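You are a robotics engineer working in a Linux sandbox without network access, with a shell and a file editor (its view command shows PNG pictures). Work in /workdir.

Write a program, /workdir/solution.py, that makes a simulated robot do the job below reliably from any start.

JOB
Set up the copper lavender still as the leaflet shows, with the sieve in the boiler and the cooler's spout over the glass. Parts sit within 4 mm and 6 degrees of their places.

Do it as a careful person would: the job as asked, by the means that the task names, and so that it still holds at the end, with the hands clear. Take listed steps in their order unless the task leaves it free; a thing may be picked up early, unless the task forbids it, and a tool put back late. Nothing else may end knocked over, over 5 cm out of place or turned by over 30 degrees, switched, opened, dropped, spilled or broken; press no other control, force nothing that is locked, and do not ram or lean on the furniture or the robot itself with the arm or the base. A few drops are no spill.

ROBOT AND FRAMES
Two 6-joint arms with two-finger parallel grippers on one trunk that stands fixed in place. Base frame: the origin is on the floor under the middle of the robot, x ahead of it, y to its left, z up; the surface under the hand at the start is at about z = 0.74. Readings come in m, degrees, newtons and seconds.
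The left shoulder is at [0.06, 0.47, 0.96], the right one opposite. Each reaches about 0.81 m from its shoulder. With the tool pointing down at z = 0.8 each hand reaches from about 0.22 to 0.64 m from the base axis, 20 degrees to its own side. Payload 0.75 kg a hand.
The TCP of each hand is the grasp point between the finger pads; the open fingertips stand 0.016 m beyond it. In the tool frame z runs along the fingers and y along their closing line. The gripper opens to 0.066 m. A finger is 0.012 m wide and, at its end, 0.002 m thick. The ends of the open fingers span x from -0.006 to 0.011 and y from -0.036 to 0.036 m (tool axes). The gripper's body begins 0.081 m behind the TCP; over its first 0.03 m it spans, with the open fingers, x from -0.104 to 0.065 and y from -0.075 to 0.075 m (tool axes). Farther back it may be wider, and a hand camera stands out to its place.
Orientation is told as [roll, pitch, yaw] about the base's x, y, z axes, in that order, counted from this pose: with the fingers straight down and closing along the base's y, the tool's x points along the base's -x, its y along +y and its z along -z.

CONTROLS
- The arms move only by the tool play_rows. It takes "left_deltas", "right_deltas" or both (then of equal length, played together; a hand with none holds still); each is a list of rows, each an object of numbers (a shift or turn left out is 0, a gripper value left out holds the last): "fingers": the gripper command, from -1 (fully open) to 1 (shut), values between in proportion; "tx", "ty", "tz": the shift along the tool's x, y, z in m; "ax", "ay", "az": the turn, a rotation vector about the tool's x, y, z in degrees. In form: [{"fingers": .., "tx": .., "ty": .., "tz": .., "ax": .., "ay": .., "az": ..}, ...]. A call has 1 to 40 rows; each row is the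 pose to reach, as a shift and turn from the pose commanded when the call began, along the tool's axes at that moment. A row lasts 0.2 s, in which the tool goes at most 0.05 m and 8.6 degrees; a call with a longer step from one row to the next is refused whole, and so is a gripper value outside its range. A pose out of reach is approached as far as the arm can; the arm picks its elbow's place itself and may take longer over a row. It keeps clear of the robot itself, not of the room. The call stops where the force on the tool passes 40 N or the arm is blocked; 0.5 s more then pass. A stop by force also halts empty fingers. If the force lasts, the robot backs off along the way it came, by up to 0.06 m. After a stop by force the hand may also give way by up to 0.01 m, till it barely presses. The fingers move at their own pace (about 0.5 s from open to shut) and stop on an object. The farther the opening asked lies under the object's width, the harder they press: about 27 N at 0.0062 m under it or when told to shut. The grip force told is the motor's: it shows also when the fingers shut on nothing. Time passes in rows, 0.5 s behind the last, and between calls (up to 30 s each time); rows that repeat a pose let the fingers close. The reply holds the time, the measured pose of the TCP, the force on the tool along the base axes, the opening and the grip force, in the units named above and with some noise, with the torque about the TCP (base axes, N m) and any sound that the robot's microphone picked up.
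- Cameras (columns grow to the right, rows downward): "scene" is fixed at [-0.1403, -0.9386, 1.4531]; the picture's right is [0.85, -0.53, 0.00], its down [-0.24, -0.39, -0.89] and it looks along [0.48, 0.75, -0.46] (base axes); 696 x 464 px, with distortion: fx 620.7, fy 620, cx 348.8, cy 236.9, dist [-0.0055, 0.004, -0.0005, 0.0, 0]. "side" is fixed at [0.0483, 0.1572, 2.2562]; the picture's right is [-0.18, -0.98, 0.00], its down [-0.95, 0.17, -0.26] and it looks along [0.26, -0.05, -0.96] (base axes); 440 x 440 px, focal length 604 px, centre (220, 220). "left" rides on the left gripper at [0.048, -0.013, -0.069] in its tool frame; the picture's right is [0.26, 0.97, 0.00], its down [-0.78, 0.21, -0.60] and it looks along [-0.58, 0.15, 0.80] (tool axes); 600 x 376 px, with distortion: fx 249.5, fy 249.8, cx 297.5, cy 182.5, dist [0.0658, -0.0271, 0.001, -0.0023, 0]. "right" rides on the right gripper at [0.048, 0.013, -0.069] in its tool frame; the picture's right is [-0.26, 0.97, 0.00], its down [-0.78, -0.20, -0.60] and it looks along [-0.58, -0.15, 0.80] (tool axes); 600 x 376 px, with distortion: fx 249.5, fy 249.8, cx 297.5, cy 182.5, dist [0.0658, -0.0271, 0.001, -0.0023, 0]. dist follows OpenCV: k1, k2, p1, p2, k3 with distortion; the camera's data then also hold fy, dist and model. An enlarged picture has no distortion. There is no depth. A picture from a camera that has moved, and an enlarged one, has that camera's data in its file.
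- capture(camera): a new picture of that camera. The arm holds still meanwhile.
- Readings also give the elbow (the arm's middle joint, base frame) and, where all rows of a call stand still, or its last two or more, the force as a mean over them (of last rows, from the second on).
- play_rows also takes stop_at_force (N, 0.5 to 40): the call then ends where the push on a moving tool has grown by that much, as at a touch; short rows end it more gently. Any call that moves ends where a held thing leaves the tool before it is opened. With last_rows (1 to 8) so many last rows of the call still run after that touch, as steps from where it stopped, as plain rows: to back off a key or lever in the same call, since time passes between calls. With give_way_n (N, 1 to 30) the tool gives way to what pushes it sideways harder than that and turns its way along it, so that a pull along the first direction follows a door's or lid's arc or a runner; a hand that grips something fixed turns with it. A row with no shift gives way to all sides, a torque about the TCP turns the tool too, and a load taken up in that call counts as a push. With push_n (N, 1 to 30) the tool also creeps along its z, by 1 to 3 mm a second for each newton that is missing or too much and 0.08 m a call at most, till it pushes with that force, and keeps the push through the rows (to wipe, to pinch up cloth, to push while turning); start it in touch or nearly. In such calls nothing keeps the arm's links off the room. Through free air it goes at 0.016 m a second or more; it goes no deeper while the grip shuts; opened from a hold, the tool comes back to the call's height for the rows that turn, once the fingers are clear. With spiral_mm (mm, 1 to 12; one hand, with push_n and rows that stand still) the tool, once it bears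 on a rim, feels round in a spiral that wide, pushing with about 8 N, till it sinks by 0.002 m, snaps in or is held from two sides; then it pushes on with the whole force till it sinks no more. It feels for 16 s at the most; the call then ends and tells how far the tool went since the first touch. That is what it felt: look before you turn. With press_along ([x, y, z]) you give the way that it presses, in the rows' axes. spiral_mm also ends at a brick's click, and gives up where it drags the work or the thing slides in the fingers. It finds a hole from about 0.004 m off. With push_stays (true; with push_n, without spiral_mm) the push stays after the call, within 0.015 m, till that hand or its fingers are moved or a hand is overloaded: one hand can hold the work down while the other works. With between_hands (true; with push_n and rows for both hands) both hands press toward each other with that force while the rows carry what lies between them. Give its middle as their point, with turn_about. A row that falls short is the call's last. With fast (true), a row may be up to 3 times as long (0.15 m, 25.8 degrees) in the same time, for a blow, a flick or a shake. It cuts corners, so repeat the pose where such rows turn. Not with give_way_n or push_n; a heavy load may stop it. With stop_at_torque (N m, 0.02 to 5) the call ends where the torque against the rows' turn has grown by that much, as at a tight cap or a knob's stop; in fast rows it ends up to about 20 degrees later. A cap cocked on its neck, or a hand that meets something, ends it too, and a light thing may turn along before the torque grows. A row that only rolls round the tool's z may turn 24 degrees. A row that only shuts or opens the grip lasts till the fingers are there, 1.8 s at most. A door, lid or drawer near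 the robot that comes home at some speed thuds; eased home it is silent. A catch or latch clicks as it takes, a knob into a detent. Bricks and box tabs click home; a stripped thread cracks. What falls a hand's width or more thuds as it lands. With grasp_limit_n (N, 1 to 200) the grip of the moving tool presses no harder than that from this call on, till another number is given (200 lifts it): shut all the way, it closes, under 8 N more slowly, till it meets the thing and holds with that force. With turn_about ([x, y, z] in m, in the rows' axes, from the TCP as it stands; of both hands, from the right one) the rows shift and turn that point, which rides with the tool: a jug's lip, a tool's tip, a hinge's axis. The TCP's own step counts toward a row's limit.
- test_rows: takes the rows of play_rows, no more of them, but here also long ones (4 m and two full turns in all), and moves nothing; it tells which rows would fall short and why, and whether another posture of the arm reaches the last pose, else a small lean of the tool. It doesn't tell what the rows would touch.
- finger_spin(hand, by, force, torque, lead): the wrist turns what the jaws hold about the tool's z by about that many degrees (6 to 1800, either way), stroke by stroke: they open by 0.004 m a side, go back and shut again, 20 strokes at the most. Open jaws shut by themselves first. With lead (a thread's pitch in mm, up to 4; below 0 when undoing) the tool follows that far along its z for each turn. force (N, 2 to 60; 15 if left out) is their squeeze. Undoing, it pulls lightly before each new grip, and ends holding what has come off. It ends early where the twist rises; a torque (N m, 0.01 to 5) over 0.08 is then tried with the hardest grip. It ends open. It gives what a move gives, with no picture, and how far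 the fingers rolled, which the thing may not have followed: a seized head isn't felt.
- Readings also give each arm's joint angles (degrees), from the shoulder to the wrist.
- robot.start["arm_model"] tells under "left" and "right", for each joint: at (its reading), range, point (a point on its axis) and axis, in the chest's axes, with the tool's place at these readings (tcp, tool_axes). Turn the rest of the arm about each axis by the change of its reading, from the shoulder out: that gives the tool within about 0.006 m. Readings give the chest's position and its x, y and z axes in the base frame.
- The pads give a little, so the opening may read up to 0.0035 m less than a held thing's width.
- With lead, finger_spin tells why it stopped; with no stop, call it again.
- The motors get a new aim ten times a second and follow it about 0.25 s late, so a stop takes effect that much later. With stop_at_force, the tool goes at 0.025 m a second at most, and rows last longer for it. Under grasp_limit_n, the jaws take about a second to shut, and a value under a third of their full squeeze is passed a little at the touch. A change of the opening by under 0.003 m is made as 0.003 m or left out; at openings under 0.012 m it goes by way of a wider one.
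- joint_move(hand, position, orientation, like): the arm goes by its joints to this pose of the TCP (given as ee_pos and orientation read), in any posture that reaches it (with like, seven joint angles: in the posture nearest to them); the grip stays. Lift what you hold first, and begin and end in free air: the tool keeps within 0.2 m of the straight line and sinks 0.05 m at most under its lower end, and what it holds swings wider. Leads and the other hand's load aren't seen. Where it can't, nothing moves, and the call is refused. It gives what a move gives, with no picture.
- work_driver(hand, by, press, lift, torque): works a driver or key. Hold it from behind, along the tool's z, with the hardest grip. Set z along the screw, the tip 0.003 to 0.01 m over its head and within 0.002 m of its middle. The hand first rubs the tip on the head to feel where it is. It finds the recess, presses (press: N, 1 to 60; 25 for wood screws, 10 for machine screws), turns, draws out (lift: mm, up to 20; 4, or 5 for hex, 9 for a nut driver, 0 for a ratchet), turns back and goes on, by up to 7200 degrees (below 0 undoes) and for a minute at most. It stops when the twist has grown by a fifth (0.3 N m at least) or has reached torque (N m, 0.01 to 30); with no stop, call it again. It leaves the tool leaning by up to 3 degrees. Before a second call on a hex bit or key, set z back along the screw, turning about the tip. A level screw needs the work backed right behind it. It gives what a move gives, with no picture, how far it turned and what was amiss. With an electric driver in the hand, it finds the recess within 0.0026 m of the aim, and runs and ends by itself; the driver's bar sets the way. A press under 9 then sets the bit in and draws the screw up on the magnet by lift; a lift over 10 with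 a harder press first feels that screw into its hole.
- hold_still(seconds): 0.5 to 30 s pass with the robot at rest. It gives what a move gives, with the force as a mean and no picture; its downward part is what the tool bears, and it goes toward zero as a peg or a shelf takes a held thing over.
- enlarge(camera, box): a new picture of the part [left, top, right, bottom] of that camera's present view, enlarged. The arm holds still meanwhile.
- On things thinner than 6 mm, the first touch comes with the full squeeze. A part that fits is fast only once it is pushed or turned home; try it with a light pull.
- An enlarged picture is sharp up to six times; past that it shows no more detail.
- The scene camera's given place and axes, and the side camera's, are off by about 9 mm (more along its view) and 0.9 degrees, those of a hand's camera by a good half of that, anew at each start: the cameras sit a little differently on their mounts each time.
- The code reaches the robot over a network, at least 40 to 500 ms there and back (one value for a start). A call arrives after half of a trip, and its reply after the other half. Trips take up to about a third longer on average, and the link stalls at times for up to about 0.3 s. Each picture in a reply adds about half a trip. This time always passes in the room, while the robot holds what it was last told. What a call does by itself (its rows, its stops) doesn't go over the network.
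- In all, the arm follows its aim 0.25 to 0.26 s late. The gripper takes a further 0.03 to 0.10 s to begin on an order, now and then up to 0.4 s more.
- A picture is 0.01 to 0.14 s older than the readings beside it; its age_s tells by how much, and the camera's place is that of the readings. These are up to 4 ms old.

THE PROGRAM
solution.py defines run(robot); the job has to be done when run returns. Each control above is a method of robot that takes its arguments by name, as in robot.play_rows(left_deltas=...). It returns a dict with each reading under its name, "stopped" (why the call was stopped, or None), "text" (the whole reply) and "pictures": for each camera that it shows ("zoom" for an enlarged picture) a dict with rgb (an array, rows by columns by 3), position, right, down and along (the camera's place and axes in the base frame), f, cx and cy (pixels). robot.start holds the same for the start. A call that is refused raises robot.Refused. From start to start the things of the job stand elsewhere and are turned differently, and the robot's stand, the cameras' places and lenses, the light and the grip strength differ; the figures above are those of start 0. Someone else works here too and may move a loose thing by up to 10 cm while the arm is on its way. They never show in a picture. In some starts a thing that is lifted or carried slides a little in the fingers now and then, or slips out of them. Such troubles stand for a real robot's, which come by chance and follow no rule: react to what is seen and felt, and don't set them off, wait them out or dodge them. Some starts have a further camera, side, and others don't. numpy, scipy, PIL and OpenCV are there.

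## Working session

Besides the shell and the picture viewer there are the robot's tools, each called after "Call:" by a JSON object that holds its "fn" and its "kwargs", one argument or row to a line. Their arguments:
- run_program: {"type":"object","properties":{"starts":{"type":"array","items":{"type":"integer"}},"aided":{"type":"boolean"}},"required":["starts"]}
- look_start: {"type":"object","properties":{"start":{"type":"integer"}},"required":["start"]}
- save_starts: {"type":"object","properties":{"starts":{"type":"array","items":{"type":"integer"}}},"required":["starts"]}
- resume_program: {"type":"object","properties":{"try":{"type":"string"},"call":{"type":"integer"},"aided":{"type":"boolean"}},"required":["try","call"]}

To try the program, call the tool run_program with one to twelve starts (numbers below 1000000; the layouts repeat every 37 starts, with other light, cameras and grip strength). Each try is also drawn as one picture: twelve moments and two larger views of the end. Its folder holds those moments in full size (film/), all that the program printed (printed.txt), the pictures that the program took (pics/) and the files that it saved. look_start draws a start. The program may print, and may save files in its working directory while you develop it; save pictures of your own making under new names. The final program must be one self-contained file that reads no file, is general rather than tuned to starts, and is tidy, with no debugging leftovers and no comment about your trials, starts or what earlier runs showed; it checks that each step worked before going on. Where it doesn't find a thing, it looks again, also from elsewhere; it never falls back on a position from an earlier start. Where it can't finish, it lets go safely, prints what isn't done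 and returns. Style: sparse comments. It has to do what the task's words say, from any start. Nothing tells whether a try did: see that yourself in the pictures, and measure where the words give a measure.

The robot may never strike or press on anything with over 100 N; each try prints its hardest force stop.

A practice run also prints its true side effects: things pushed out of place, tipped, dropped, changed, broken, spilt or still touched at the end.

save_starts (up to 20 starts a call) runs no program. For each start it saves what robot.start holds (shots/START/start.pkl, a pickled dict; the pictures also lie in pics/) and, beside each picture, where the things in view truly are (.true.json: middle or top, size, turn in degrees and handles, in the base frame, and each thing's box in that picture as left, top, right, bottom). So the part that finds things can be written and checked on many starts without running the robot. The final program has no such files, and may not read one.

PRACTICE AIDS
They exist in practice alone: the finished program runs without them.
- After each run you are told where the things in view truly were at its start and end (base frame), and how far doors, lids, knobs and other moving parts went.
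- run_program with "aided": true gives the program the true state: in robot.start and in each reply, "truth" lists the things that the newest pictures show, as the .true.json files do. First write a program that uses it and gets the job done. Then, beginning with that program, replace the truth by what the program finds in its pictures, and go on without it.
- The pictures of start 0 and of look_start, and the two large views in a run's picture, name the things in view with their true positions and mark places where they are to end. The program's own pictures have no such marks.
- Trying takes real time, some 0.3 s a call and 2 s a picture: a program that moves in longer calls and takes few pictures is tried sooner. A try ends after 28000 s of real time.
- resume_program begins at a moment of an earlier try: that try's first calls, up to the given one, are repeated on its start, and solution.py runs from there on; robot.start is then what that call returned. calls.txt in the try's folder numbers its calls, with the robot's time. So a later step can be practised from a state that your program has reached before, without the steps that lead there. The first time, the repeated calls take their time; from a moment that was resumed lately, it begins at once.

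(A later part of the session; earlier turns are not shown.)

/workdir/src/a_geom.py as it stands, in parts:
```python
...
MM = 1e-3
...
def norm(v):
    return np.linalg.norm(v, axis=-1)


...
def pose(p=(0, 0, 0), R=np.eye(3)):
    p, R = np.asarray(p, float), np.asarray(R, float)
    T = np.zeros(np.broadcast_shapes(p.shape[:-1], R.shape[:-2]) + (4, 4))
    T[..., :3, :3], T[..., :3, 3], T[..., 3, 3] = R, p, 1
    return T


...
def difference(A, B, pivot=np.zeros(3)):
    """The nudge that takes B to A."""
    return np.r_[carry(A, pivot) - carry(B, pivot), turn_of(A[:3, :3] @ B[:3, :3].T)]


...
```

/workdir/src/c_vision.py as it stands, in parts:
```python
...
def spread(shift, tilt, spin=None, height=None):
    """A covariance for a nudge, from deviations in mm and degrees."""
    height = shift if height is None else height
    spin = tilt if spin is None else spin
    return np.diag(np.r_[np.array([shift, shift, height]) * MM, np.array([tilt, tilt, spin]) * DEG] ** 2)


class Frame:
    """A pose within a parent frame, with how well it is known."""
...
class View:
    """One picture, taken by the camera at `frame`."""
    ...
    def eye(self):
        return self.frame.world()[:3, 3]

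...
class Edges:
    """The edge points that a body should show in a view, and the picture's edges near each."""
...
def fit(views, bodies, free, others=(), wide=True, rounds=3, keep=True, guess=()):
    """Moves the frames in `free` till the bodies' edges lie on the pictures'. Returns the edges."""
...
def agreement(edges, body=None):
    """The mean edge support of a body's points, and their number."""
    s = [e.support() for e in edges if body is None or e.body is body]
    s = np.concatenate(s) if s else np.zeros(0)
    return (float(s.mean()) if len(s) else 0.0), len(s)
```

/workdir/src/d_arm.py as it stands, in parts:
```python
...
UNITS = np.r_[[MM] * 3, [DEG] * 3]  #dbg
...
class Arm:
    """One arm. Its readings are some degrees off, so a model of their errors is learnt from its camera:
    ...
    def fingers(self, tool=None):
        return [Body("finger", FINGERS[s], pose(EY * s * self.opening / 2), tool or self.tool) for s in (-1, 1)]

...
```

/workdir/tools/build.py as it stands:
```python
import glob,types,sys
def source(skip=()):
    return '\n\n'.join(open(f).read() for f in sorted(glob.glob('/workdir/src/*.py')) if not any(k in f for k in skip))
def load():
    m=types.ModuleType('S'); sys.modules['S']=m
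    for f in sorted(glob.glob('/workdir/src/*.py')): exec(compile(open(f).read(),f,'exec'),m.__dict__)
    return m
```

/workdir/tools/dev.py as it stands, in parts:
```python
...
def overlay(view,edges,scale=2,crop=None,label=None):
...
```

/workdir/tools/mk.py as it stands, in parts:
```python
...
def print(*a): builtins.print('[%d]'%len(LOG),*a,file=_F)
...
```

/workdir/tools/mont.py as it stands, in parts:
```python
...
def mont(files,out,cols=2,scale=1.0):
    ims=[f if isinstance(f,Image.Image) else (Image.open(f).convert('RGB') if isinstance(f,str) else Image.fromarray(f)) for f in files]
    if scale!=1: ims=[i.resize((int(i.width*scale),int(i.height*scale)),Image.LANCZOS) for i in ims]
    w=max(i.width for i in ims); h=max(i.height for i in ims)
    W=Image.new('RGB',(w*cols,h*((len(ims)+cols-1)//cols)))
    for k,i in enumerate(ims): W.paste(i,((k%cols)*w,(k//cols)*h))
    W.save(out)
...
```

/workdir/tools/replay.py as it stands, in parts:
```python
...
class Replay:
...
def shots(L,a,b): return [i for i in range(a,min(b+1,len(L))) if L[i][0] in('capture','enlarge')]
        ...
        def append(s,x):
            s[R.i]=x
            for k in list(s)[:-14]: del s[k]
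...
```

```bash
cd /workdir; cat src/e_cell.py
```

```text
# ---------------------------------------------------------------- the work cell

PARK = np.array([0.33, 0.5, 1.12])
WORK_AREA = np.array([0.57, -0.05, 0.78])
EASIER = np.array([0, 0, 4, 0, 0, 0]) * DEG
UNSEEN = Body("unseen", Shape(box((200, 900), (-900, 900), (0, 125), drawn=False)), pose(EZ * TABLE_Z))
TRUNK = Body("trunk", Shape(box((-200, 185), (-650, 650), (0, 150), drawn=False),
                            *[box((-20, 145), (y - 85, y + 85), (150, 260), drawn=False) for y in (-470, 470)]),
             pose(EZ * TABLE_Z))
LOST, SURE = 0.17, 0.33


def gap(P, radii, things, far=0.03):
    """How far each set of balls stays from the table and the things."""
    out = np.minimum((P[..., 2] - radii).min(-1) - TABLE_Z, far)
    flat, r = P.reshape(-1, 3), np.broadcast_to(radii, P.shape[:2]).ravel()
    for body in things:
        box_ = carry(body.world(), np.c_[tuple(grid(*zip(body.shape.low, body.shape.high)))])
        near = np.nonzero(flat[:, 2] - r < box_[:, 2].max() + far)[0]
        for k in (1, 0):
            near = near[(flat[near, k] + r[near] > box_[:, k].min() - far)
                        & (flat[near, k] - r[near] < box_[:, k].max() + far)]
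        if len(near):
            d = body.shape.distance(carry(inverse(body.world()), flat[near]), far + r[near].max()) - r[near]
            np.minimum.at(out, near // P.shape[1], d)
    return out


def arm_gap(arm, Q, opening, things, load=None):
    """How far the forearm, the hand and its load (points in tool axes) stay from things at the joints Q."""
    if len(Q) > 300:
        return np.concatenate([arm_gap(arm, q, opening, things, load) for q in np.array_split(Q, 2)])
    balls = hand_balls(opening)
    if load is not None:
        balls = np.r_[balls, np.c_[load, np.zeros(len(load))]]
    elbow, wrist = links(Q)[:2]
    forearm = arm.shoulder + elbow[:, None] + (wrist - elbow)[:, None] * np.linspace(0, 0.85, 5)[:, None]
    return gap(np.concatenate([carry(arm.place(Q), balls[:, :3]), forearm], 1), np.r_[balls[:, 3], [0.04] * 5], things)


SEEN, KEEP = [], False  #dbg
class Cell:
    """The arms and what is known of the things before them."""

    def __init__(self, robot):
        self.arms = [Arm(robot, "right"), Arm(robot, "left")]
        self.rng = np.random.default_rng(0)
        self.board = self.stand = self.sought = None
        self.parts, self.looked = {}, []
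        self.busy = self.arms[0]

    def things(self, but=()):
        known = [self.board, self.stand, *self.parts.values()]
        return [b for b in known if b is not None and b not in but]

    def obstacles(self, but=()):
        """The things, the robot's trunk, the leaflet's easels, and the room that parts not yet found may take up."""
        easels = [Body("easels", EASELS, self.board.T)] if self.board else []
        unknown = [self.sought or UNSEEN] if len(self.parts) < len(KIT) else []
        return self.things(but) + [TRUNK] + easels + unknown

    # -- moving through free air

    def route(self, arm, goal, margin):
        """Joint rows to the tool pose `goal`, rising on the way no more than needed; None if there is no way."""
        things = self.obstacles([arm.held])
        load = None if arm.held is None else carry(arm.held.T, arm.held.shape.skin(0.01))
        ends, vias = [(arm.tool.T, arm.q), (goal, arm.joints(goal))], []
        if not np.isfinite(strain(ends[1][1] + EASIER)) or arm_gap(arm, ends[1][1][None], arm.opening, things, load) < 0:
            return None
        for T, q in ends:
            inward = unit((arm.shoulder - T[:3, 3]) * [1, 1, 0])
            rise, back = grid([0.025, 0.05, 0.08, 0.12, 0.17, 0.23], [0, 0.5, 1.2])
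            steps = np.outer(rise, EZ) + np.outer(rise * back, inward)
            steps = np.r_[steps, -np.outer([0.03, 0.06, 0.1], T[:3, 2])]
            Q = arm.joints(shifted(T, steps))
            easy = np.isfinite(strain(Q + EASIER)) & (np.abs(Q - q).max(1) < 1.2)
            start = arm_gap(arm, q[None], arm.opening, things, load)[0]
            way = q + (Q - q)[:, None] * np.linspace(0.2, 1, 5)[:, None]
            clear = arm_gap(arm, way.reshape(-1, 6), arm.opening, things, load).reshape(-1, 5)
            ok = easy & (clear.min(1) > min(margin, start) - 0.002) & (clear[:, -1] > margin)
            vias.append([(0, q)] * int(start > 0.6 * margin) + list(zip(norm(steps)[ok], Q[ok])))
        pairs = sorted(((la + lb, a, b) for la, a in vias[0] for lb, b in vias[1]), key=lambda p: p[0])
        for _, a, b in pairs[:40] + pairs[40::6]:
            n = int(np.abs(b - a).max() / (3 * DEG)) + 2
            clear = arm_gap(arm, a + np.outer(np.linspace(0, 1, n), b - a), arm.opening, things, load)
            if clear.min() > min(margin, clear[0], clear[-1]) - 0.002:
                return self.timed(arm, [arm.q, a, b, ends[1][1]])
        return None

    @staticmethod
    def timed(arm, corners):
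        rows = []
        for a, b in zip(corners, corners[1:]):
            way = norm(np.diff(links(a + np.outer(np.linspace(0, 1, 6), b - a))[2][:, :3, 3], axis=0)).sum()
            seconds = max(way / (0.14 if arm.held else 0.2), np.abs(b - a).max() / (28 * DEG))
            if seconds > 0:
                rows.append(a + np.outer(eased(int(seconds / 0.2) + 2), b - a))
        return np.concatenate(rows)

    def travel(self, arm, goal):
        self.engage(arm)
        for margin in (0.025, 0.012):
            Q = self.route(arm, goal, margin)
            if Q is not None:
                return arm.follow(Q)
        raise Trouble(f"the {arm.name} arm finds no free way")

    @staticmethod
    def parking(arm):
        return pose(PARK * [1, arm.side, 1], hand_turn(0, 10 * DEG))

    def engage(self, arm):
        """Only one arm is out at a time."""
        if self.busy is not arm:
            self.travel(self.busy, self.parking(self.busy))
        self.busy = arm

    # -- looking

    def vantages(self, arm, target, distance, used=()):
        """Tool poses that show the target above the fingers, and their costs; new directions are cheaper."""
        to = target - arm.shoulder
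        veer, tilt, spin = grid(np.arange(-90, 91, 22.5) * DEG, np.arange(-25, 56, 10) * DEG,
                                np.array([-90, -45, 0, 45, 90]) * DEG)
        R = hand_turn(math.atan2(to[1], to[0]) + veer, tilt, spin - veer)
        sight = R @ arm.mount.T[:3, :3] @ unit([0, -0.42, 1])
        T = pose(target - distance * sight - R @ arm.mount.T[:3, 3], R)
        Q = arm.joints(T)
        cost = 2 * strain(Q) + 0.25 * norm(Q - arm.q) + 3 * (angle(sight, -EZ) - 28 * DEG) ** 2 + 5 * norm(to)
        live = np.isfinite(cost)
        cost[live] += np.where(arm_gap(arm, Q[live], arm.opening, self.obstacles()) > 0.025, 0, np.inf)
        for earlier in used:
            cost += 3 * np.exp(-(angle(sight, earlier) / (25 * DEG)) ** 2)
        for point in target + np.array([(0, 0, 10), (20, 0, 0), (-10, 17, 0), (-10, -17, 0)]) * MM:
            cost += np.any([b.shape.blocks(carry(inverse(b.world()), target - distance * sight),
                                           carry(inverse(b.world()), point)) for b in self.things()], 0)
        order = np.argsort(cost)[:min(30, np.isfinite(cost).sum())]
        return T[order], cost[order]

    def face(self, target, distance, used=(), arms=None):
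        """Brings a hand's camera to look at the target. Returns that arm."""
        options = [(c + 0.6 * (arm is not self.busy), arm, T) for arm in arms or self.arms
                   for T, c in zip(*self.vantages(arm, target, distance, used))]
        for _, arm, T in sorted(options, key=lambda o: o[0]):
            Q = self.route(arm, T, 0.025)
            if Q is not None:
                self.engage(arm)
                arm.follow(Q)
                return arm
        raise Trouble("no camera can be brought to look there")

    def observe(self, arm, subjects=(), close_ups=()):
        """Takes pictures, enlarged about each (point, radius) of close_ups, and fits the arm and all parts
        in sight to them. The subjects are sought more widely. Returns the pictures and the fitted edges."""
        views = [arm.picture()]
        for point, radius in close_ups:
            views += arm.close_up(views[0], point, radius)
        tool, things = arm.tool, self.things()
        free = [tool] + [b for b in self.parts.values() if views[0].faces(b)]
        priors = [f.T for f in free]
        loose = [b for b in subjects if b is not arm.held]
        fit(views[:1], self.things([arm.held]), [tool] + loose, things, rounds=2, keep=False)
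        if arm.held:
            fit(views, [arm.held], [arm.held], things, rounds=2, keep=False)
        guesses = [f.T for f in free]
        for f, T in zip(free, priors):
            f.T = T
        edges = fit(views, things, free, wide=False, rounds=2, guess=guesses)
        print(arm.name, "observe", (difference(tool.T, priors[0]) / UNITS).round(1), "sd", (np.sqrt(np.diag(tool.cov)) / UNITS).round(1), *["| %s %.2f/%d" % (b.name[:8], *agreement(edges, b)) + (" %s" % (difference(b.T, priors[free.index(b)], b.pivot) / UNITS).round(1) if b in subjects else "") for b in things if agreement(edges, b)[1] > 10])  #dbg
        SEEN.append((views, edges) if KEEP else None)  #dbg
        arm.learn(tool)
        for part in free[1:]:
            part.cov = part.cov + part.play
            support, count = agreement(edges, part)
            if count > 30:
                part.misses = part.misses + 1 if support < LOST else 0
        return views, edges

    def find_stand(self, arm):
        """Finds the stand in the arm's picture. The first finding fixes where the board is taken to be."""
        used = []
        for _ in range(3):
            target = WORK_AREA if self.stand is None else self.stand.centre()
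            self.face(target, 0.45, used, [arm])
            if not used:
                arm.calibrate()
            view = arm.picture()
            used.append(unit(target - view.eye()))
            x, y, yaw = grid(np.arange(-0.15, 0.15, 0.01), np.arange(-0.3, 0.3, 0.01), np.arange(-16, 17, 8) * DEG)
            guesses = pose(np.c_[x + target[0], y + target[1], 0 * x + TABLE_Z + 0.012], about(2, yaw))
            T, score = hunt([EdgeMap(view, 0.45)], STAND, guesses, [0.01, 0.006, 0.003], self.rng,
                            weights=np.array([1, 1, 1.5, 0.6, 0.6, 1]), most=120)
            print(arm.name, "stand", T[0, :3, 3].round(3), score[:3].round(2))  #dbg
            first = self.stand is None
            if first:
                level = pose(np.r_[T[0, :2, 3], TABLE_Z + 0.012], about(2, math.atan2(T[0, 1, 0], T[0, 0, 0])))
                self.stand = Body("stand", STAND, level)
                self.board = Body("board", BOARD, level @ inverse(STAND_ON_BOARD))
            views = [view] + arm.close_up(view, carry(T[0], STAND.centre), 0.12)
            tool = arm.tool
            tool.T, tool.cov = self.stand.T @ inverse(T[0]) @ tool.T, spread(12, 2.5)
            support = agreement(fit(views, self.things(), [tool]), self.stand)[0]
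            print("support", support)  #dbg
            if support > 0.3:
                return arm.learn(tool)
            arm.renew()
            if first:
                self.stand = self.board = None
        raise Trouble("the stand was not found")

    def start(self):
        for arm in self.arms:
            arm.jump(self.parking(arm))
        for arm in self.arms:
            self.find_stand(arm)
```

```bash
cd /workdir/tools; export OMP_NUM_THREADS=1 OPENBLAS_NUM_THREADS=1; cat dev.py; cat mk.py; cat x6.py; python replay.py 15 11 15 21
```

```text
import sys,pickle,time,glob,os
sys.path.insert(0,'/workdir/tools')
import build; S=build.load()
from S import *
from truth import truth,start
from mont import mont
np.set_printoptions(precision=4,suppress=True,linewidth=170)
def overlay(view,edges,scale=2,crop=None,label=None):
    im=cv2.resize(view.rgb,None,fx=scale,fy=scale,interpolation=cv2.INTER_CUBIC)
    for e in edges:
        if e.view is not view or not e.count: continue
        for uv,s in zip(e.uv,e.support()):
            c=(0,255,0) if s>0.35 else ((0,255,255) if s>0.12 else (0,0,255))
            cv2.circle(im,tuple(np.round(((uv+0.5)*scale-0.5)*16).astype(int)),14,c,-1,cv2.LINE_AA,4)
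    if crop is not None:
        uv=np.concatenate([e.uv for e in edges if e.view is view and e.count and (crop is True or e.body is crop)])
        c=(uv.max(0)+uv.min(0))/2*scale; h=(uv.max(0)-uv.min(0)).max()*scale*0.56+6
        im=cv2.warpAffine(im,np.array([[2*h/440,0,c[0]-h],[0,2*h/440,c[1]-h]]),(440,440),flags=cv2.INTER_LINEAR|cv2.WARP_INVERSE_MAP)
    if label: cv2.putText(im,label,(4,16),0,0.5,(0,0,0),3); cv2.putText(im,label,(4,16),0,0.5,(255,255,255),1)
    return im
def ray(view,uv):
    xy=cv2.undistortPoints(np.array([[uv]],float),np.array([[view.f[0],0,view.c[0]],[0,view.f[1],view.c[1]],[0,0,1]]),view.dist)[0,0]
    W=view.frame.world(); return W[:3,3],unit(W[:3,:3]@np.r_[xy,1])
def on_z(view,uv,z):
    o,d=ray(view,uv); return o+d*(z-o[2])/d[2]
def tri(*pairs):
    A=np.zeros((3,3));b=np.zeros(3)
    for v,uv in pairs:
        o,d=ray(v,uv); M=np.eye(3)-np.outer(d,d); A+=M; b+=M@o
    return np.linalg.solve(A,b)
def rectify(view,T,u0,u1,v0,v1,ppm=6,grid=10):
    """plane spanned by T's x (right) and z (up), mm"""
    us=np.arange(u0,u1,1/ppm); vs=np.arange(v1,v0,-1/ppm); U,V=np.meshgrid(us,vs)
    uv=view.project(carry(T,np.stack([U,0*U,V],-1).reshape(-1,3)*MM)).reshape(U.shape+(2,)).astype(np.float32)
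    im=cv2.remap(view.rgb,uv,None,cv2.INTER_CUBIC); g=im.copy()
    for u in range(int(np.ceil(u0/grid))*grid,u1,grid): x=int((u-u0)*ppm); cv2.line(g,(x,0),(x,9999),(0,0,255),1); cv2.putText(im,str(u),(x+2,12),0,.4,(0,0,255),1);cv2.putText(g,str(u),(x+2,12),0,.4,(0,0,255),1)
    for v in range(int(np.ceil(v0/grid))*grid,v1,grid): y=int((v1-v)*ppm); cv2.line(g,(0,y),(9999,y),(0,0,255),1); cv2.putText(im,str(v),(2,y-2),0,.4,(0,0,255),1);cv2.putText(g,str(v),(2,y-2),0,.4,(0,0,255),1)
    return cv2.addWeighted(im,.55,g,.45,0)
import sys; sys.path.insert(0,'/workdir/tools')
import build
REC='''
import pickle, time
class _Log:
    n=0; f=open('log.pkl','wb'); t=0
    def append(s,x): s.n+=1; pickle.dump(x,s.f); s.f.flush(); s.t=x[2].get('t',s.t)
    def __len__(s): return s.n
LOG=_Log()
class Rec:
    def __init__(s,r): s.r=r; s.start=r.start; s.Refused=r.Refused; LOG.append(('start',{},r.start))
    def __getattr__(s,n):
        def f(**k):
            try: out=getattr(s.r,n)(**k)
            except s.Refused as e: LOG.append((n,k,{'refused':str(e)})); raise
            LOG.append((n,k,out)); return out
        return f
import builtins
_F=open('dbg.txt','w',buffering=1)
def print(*a): builtins.print('[%d]'%len(LOG),*a,file=_F)
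np.set_printoptions(precision=4,suppress=True,linewidth=200)

'''
if __name__=='__main__':
    open('/workdir/solution.py','w').write(build.source()+REC+open(sys.argv[1]).read())
_run=run
def run(robot):
    import traceback,resource
    t0=time.time()
    try: _run(Rec(robot))
    except Exception: builtins.print(traceback.format_exc()[-300:]); print(traceback.format_exc())
    print('t',time.time()-t0,time.process_time(),LOG.t,resource.getrusage(0).ru_maxrss/1e3)
16 left 3 t 31.2 w 0.05 F 0.1 [1.3, -1.7, 0.6]  []
18 left 2 t 33.5 w 0.0661 F 0.1 [0.6, -1.4, 1.3]  []
```

```bash
cd /workdir/tools; export OMP_NUM_THREADS=1 OPENBLAS_NUM_THREADS=1; cat > cal1.py <<'E'
from replay import *
# collect calibration pictures from all logged runs
out={}
for d in sorted(glob.glob('/workdir/runs/0*_start*')):
    if not os.path.exists(d+'/log.pkl'): continue
    f=open(d+'/log.pkl','rb'); L=[]
    try:
        for _ in range(40): L.append(pickle.load(f))
    except EOFError: pass
    st=L[0][2]
    for h in ('right','left'):
        got=[]
        for i,(n,k,r) in enumerate(L):
            if n=='capture' and k['camera']==h and L[i-1][0]=='play_rows': got.append((r['pictures'][h],L[i-1][2][h+'_gripper_width']))
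        if len(got)>=3 and abs(got[0][1]-0.033)<0.003:
            s=int(d.split('start')[1])
            out[s,h]=(dict((k,v) for k,v in st.items() if k!='pictures'),{k:v for k,v in st['pictures'][h].items()},got[:3])
print(len(out),sorted(out))
pickle.dump(out,open('../view/cal.pkl','wb'))
E
python cal1.py
cat > cal2.py <<'E'
from replay import *
D=pickle.load(open('../view/cal.pkl','rb'))
class R: pass
def arm_of(key):
    st,pic,got=D[key]; r=R(); r.start=dict(st,pictures={key[1]:pic}); return Arm(r,key[1]),got
if __name__=='__main__':
    ims=[]
    for key in [(11,'left'),(11,'right')]:
        a,got=arm_of(key)
        for pic,w in got:
            a.opening=w; v=View(pic,a.mount); a.mount.cov=a.mount.cov+spread(.5,.1)
            e=fit([v],a.fingers(Frame(np.eye(4))),[a.mount]); print(key,(difference(a.mount.T,a.told_mount)/UNITS).round(2),agreement(e))
            ims.append(overlay(v,e,1))
    mont(ims,'../view/a.png',3,1)
E
python cal2.py
```

```text
Traceback (most recent call last):
  File "/workdir/tools/cal1.py", line 13, in <module>
    for i,(n,k,r) in enumerate(L):
          ^^^^^^^
ValueError: too many values to unpack (expected 3)
Traceback (most recent call last):
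  File "/workdir/tools/cal2.py", line 2, in <module>
    D=pickle.load(open('../view/cal.pkl','rb'))
                  ~~~~^^^^^^^^^^^^^^^^^^^^^^^^
FileNotFoundError: [Errno 2] No such file or directory: '../view/cal.pkl'
```

View /workdir/view/a.png

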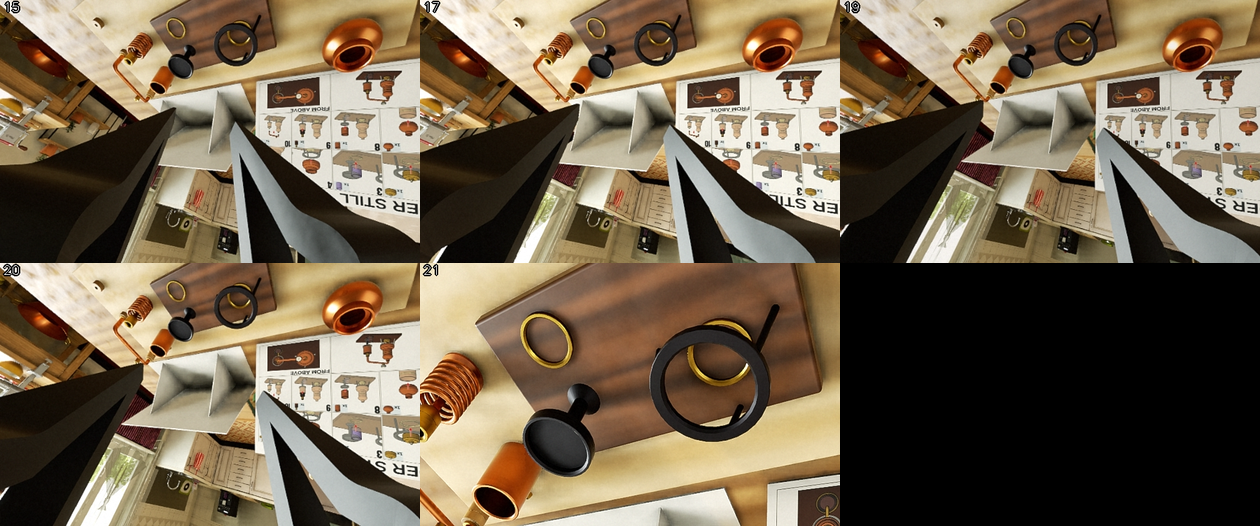

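```bash
cd /workdir/tools; export OMP_NUM_THREADS=1 OPENBLAS_NUM_THREADS=1; sed -i 's/    st=L\[0\]\[2\]/    if not L or any(len(x)!=3 for x in L): continue\n    st=L[0][2]/' cal1.py; python cal1.py; python cal2.py
```

```text
36 [(0, 'left'), (0, 'right'), (2, 'left'), (2, 'right'), (3, 'left'), (3, 'right'), (4, 'left'), (4, 'right'), (5, 'left'), (5, 'right'), (7, 'left'), (7, 'right'), (8, 'left'), (8, 'right'), (9, 'left'), (9, 'right'), (11, 'left'), (11, 'right'), (12, 'left'), (12, 'right'), (15, 'left'), (15, 'right'), (16, 'left'), (16, 'right'), (18, 'left'), (18, 'right'), (27, 'left'), (27, 'right'), (28, 'left'), (28, 'right'), (32, 'left'), (32, 'right'), (34, 'left'), (34, 'right'), (36, 'left'), (36, 'right')]
(11, 'left') [ 7.87  2.63 11.92 -0.52  0.11  0.54] (0.5329191109288032, 321)
(11, 'left') [ 7.97  3.86 12.48 -0.52  0.12  1.04] (0.5086365376485714, 317)
(11, 'left') [ 8.01  5.1  12.79 -0.43  0.22  1.41] (0.4755234304892873, 314)
(11, 'right') [-10.01  -3.81  -0.73  -0.14  -0.06   0.06] (0.6898339584212283, 293)
(11, 'right') [-9.87 -3.78 -0.76 -0.15 -0.14  0.05] (0.6784980259350326, 311)
(11, 'right') [-9.8  -3.75 -0.79 -0.14 -0.21  0.06] (0.7011292960218611, 313)
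```

View /workdir/view/a.png

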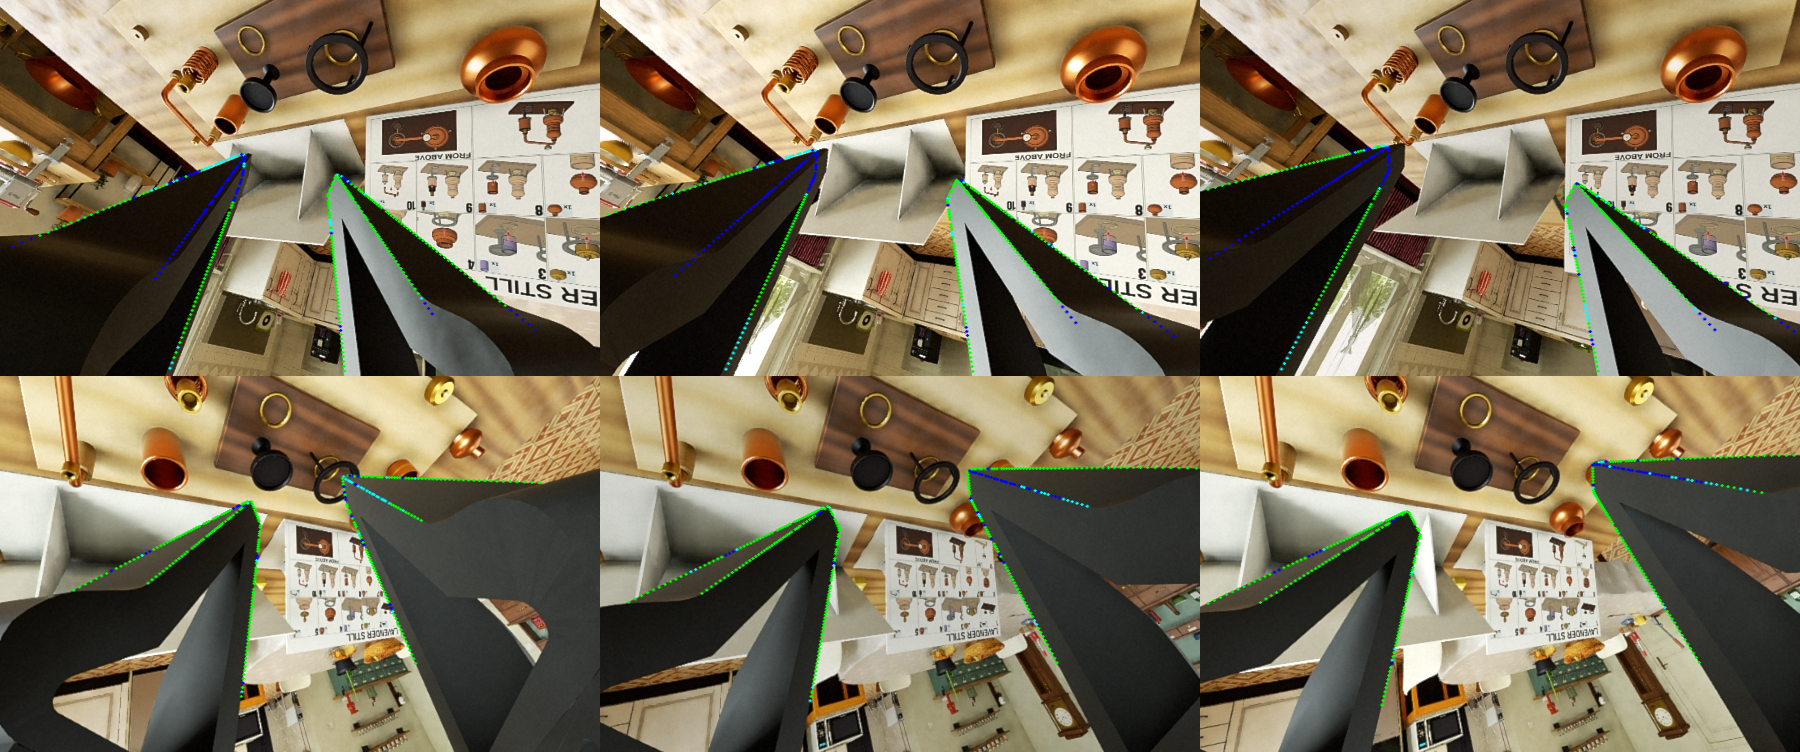

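```bash
cd /workdir/tools; export OMP_NUM_THREADS=1 OPENBLAS_NUM_THREADS=1; cat > cal3.py <<'E'
from cal2 import *
for key in sorted(D):
    a,got=arm_of(key); shots=[]
    for pic,w in got:
        a.opening=w; shots.append((View(pic,a.mount),a.fingers(Frame(np.eye(4)))))
    t0=time.time(); res=[]
    for k,s in enumerate(np.r_[np.zeros((1,3)),np.eye(3)*8,np.eye(3)*-8]):
        a.mount.T,a.mount.cov=a.told_mount@pose(s*MM),spread(5,.5)
        for v,f in shots[k%3:]+shots[:k%3]:
            a.mount.cov=a.mount.cov+spread(.5,.1); fit([v],f,[a.mount])
        sc=agreement([Edges(v,b,f,4) for v,f in shots for b in f])[0]
        res.append((sc,(difference(a.mount.T,a.told_mount)/UNITS)))
    b=max(res,key=lambda r:r[0])
    print(key,'%.1fs'%(time.time()-t0),b[1].round(1),np.array([r[0] for r in res]).round(2),np.array([norm((r[1]-b[1])[:3]) for r in res]).round(1))
E
python cal3.py
```

```text
(0, 'left') 0.4s [ 2.2  3.  -2.9  0.1 -0.2  0.2] [0.65 0.65 0.64 0.65 0.65 0.64 0.64] [0.  0.  0.3 0.  0.  0.3 0. ]
(0, 'right') 0.4s [ 1.5  1.2 -8.5 -0.1  0.3  0.3] [0.7  0.71 0.7  0.36 0.36 0.7  0.7 ] [0.1 0.  0.2 9.2 8.3 0.2 0.1]
(2, 'left') 0.4s [  5.6  -4.3 -10.    0.2   0.    0.2] [0.67 0.67 0.34 0.67 0.37 0.67 0.67] [ 0.3  0.  19.3  0.3  6.6  0.1  0.3]
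(2, 'right') 0.4s [ 0.7 -3.1 -0.1 -0.3 -0.2  0.4] [0.71 0.7  0.71 0.71 0.7  0.71 0.71] [0.2 0.2 0.  0.2 0.2 0.  0.2]
(3, 'left') 0.4s [-2.5  2.1  2.  -0.   0.1 -0.2] [0.66 0.66 0.66 0.66 0.66 0.66 0.66] [0.2 0.  0.1 0.2 0.  0.1 0.2]
(3, 'right') 0.4s [-1.3 -2.9  8.5  0.1 -0.2 -0.1] [0.67 0.67 0.67 0.67 0.67 0.67 0.67] [0.1 0.  0.1 0.1 0.  0.1 0.1]
(4, 'left') 0.4s [4.8 1.1 0.7 0.5 0.6 0.1] [0.69 0.69 0.69 0.69 0.31 0.69 0.69] [0.2 0.1 0.  0.2 8.4 0.  0.2]
(4, 'right') 0.4s [ 1.1 -3.6  3.3  0.1  0.2 -0. ] [0.73 0.73 0.73 0.73 0.73 0.73 0.73] [0.  0.1 0.2 0.  0.1 0.2 0. ]
(5, 'left') 0.4s [-3.5  6.4  7.9  0.1 -0.2  0.4] [0.65 0.65 0.65 0.65 0.65 0.36 0.65] [0.1 0.  0.  0.1 0.  7.8 0.1]
(5, 'right') 0.5s [-2.8 -4.1  1.5 -0.1 -0.2  0.4] [0.65 0.65 0.65 0.65 0.65 0.65 0.65] [0.2 0.  0.  0.2 0.1 0.  0.2]
(7, 'left') 0.5s [ 2.  -6.8  0.9  0.3 -0.2 -0.1] [0.7 0.7 0.7 0.7 0.7 0.7 0.7] [0.  0.1 0.2 0.  0.1 0.2 0. ]
(7, 'right') 0.5s [-2.8  1.8  3.2 -0.5 -0.1 -0.4] [0.63 0.63 0.62 0.63 0.63 0.62 0.63] [0.1 0.  0.2 0.1 0.  0.2 0.1]
(8, 'left') 0.5s [-10.6   5.7   7.   -0.1  -0.7  -0.4] [0.64 0.63 0.64 0.64 0.22 0.14 0.21] [ 0.   0.3  0.3  0.  16.8 13.7 16.3]
(8, 'right') 0.5s [-0.4 -3.   4.9  0.1 -0.5  0. ] [0.69 0.69 0.68 0.69 0.68 0.68 0.69] [0.  0.2 0.3 0.  0.2 0.3 0. ]
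(9, 'left') 0.4s [-7.2  6.5  1.7 -0.3  0.1 -0.1] [0.69 0.68 0.68 0.68 0.24 0.19 0.44] [ 0.   0.3  0.3  0.  13.2  7.3  3.5]
(9, 'right') 0.4s [-6.6  4.7 -0.5 -0.7 -0.1  0.2] [0.61 0.61 0.61 0.61 0.61 0.61 0.61] [0.1 0.1 0.  0.2 0.1 0.  0.2]
(11, 'left') 0.4s [10.4  1.4  5.5  0.2  0.4  0.2] [0.25 0.74 0.2  0.3  0.73 0.74 0.74] [8.5 0.1 7.1 6.7 0.6 0.1 0. ]
(11, 'right') 0.4s [-9.8 -3.8 -0.7 -0.2 -0.2  0. ] [0.69 0.68 0.69 0.68 0.68 0.13 0.14] [ 0.1  0.1  0.   0.1  0.1 19.4  6.3]
(12, 'left') 0.5s [ 0.5 -6.2  2.7  0.2 -0.2  0.4] [0.72 0.71 0.68 0.72 0.72 0.72 0.72] [0.1 0.2 1.3 0.1 0.2 0.  0.1]
(12, 'right') 0.5s [-0.9 -3.1  2.1  0.3 -0.1 -0.2] [0.65 0.65 0.65 0.65 0.65 0.65 0.65] [0.  0.2 0.1 0.  0.2 0.1 0. ]
(15, 'left') 0.5s [-1.5  4.3  4.2  0.1 -0.  -0.4] [0.7 0.7 0.7 0.7 0.7 0.7 0.7] [0.  0.  0.1 0.  0.  0.1 0. ]
(15, 'right') 0.4s [  4.3  -2.3 -13.5  -0.5  -0.4  -0.1] [0.69 0.69 0.69 0.69 0.69 0.7  0.69] [0.  0.1 0.  0.  0.1 0.  0. ]
(16, 'left') 0.4s [12.1 -5.4 -8.6  0.4 -0.  -0.1] [0.71 0.4  0.29 0.35 0.29 0.71 0.71] [ 0.1  6.2 14.3 20.7 12.5  0.   0.1]
(16, 'right') 0.4s [ 2.1 -5.6  5.1  0.6  0.2 -0.7] [0.66 0.66 0.66 0.66 0.66 0.66 0.66] [0.  0.1 0.1 0.  0.1 0.1 0. ]
(18, 'left') 0.5s [-4.7  4.   6.7  0.2 -0.1 -0. ] [0.68 0.69 0.68 0.68 0.69 0.66 0.21] [ 0.   0.   0.1  0.   0.   0.7 10. ]
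(18, 'right') 0.4s [-2.  -2.3  3.4  0.1 -0.6 -0.8] [0.72 0.72 0.72 0.72 0.72 0.72 0.72] [0.1 0.  0.1 0.2 0.  0.1 0.1]
(27, 'left') 0.4s [ 2.6 -1.1 -6.5  0.2 -0.2  0.2] [0.7  0.69 0.69 0.69 0.69 0.69 0.7 ] [0.  0.3 0.1 0.  0.3 0.1 0. ]
(27, 'right') 0.4s [-2.3  1.6 -3.6  0.  -0.4  0.7] [0.66 0.65 0.66 0.32 0.34 0.66 0.66] [0.  0.2 0.1 8.5 7.2 0.1 0. ]
(28, 'left') 0.5s [-6.1  3.4  2.  -0.  -0.2  0.1] [0.66 0.65 0.65 0.66 0.65 0.65 0.3 ] [ 0.   0.3  0.3  0.   0.3  0.2 10.9]
(28, 'right') 0.4s [ 0.2 -2.1  2.6 -0.5  0.1  0.2] [0.74 0.73 0.73 0.74 0.73 0.73 0.74] [0.  0.2 0.2 0.  0.2 0.2 0. ]
(32, 'left') 0.4s [-3.1 -5.9  2.9  0.5 -0.3 -0.3] [0.69 0.68 0.69 0.69 0.68 0.45 0.69] [0.  0.3 0.  0.  0.3 6.1 0. ]
(32, 'right') 0.4s [ 4.9 -1.6 -3.4 -0.3 -0.4 -0.5] [0.68 0.68 0.68 0.68 0.68 0.68 0.68] [0.2 0.1 0.  0.2 0.1 0.  0.2]
(34, 'left') 0.5s [-1.3 -3.6  0.9 -0.5 -0.1 -0. ] [0.73 0.72 0.73 0.73 0.72 0.73 0.73] [0.1 0.1 0.  0.1 0.2 0.  0.1]
(34, 'right') 0.4s [ 7.2 -0.5 -6.8 -0.6  0.1 -0.3] [0.79 0.78 0.78 0.32 0.78 0.78 0.79] [0.  0.1 0.  8.7 0.1 0.  0. ]
(36, 'left') 0.4s [ 5.4  1.3 -4.7 -0.1  0.3 -0.5] [0.71 0.72 0.71 0.71 0.71 0.71 0.71] [0.1 0.  0.1 0.1 0.  0.1 0.1]
(36, 'right') 0.5s [  6.6  -3.2 -10.3   0.3  -0.3  -0.2] [0.64 0.64 0.64 0.3  0.64 0.28 0.64] [ 0.   0.1  0.   9.7  0.1 16.   0. ]
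```

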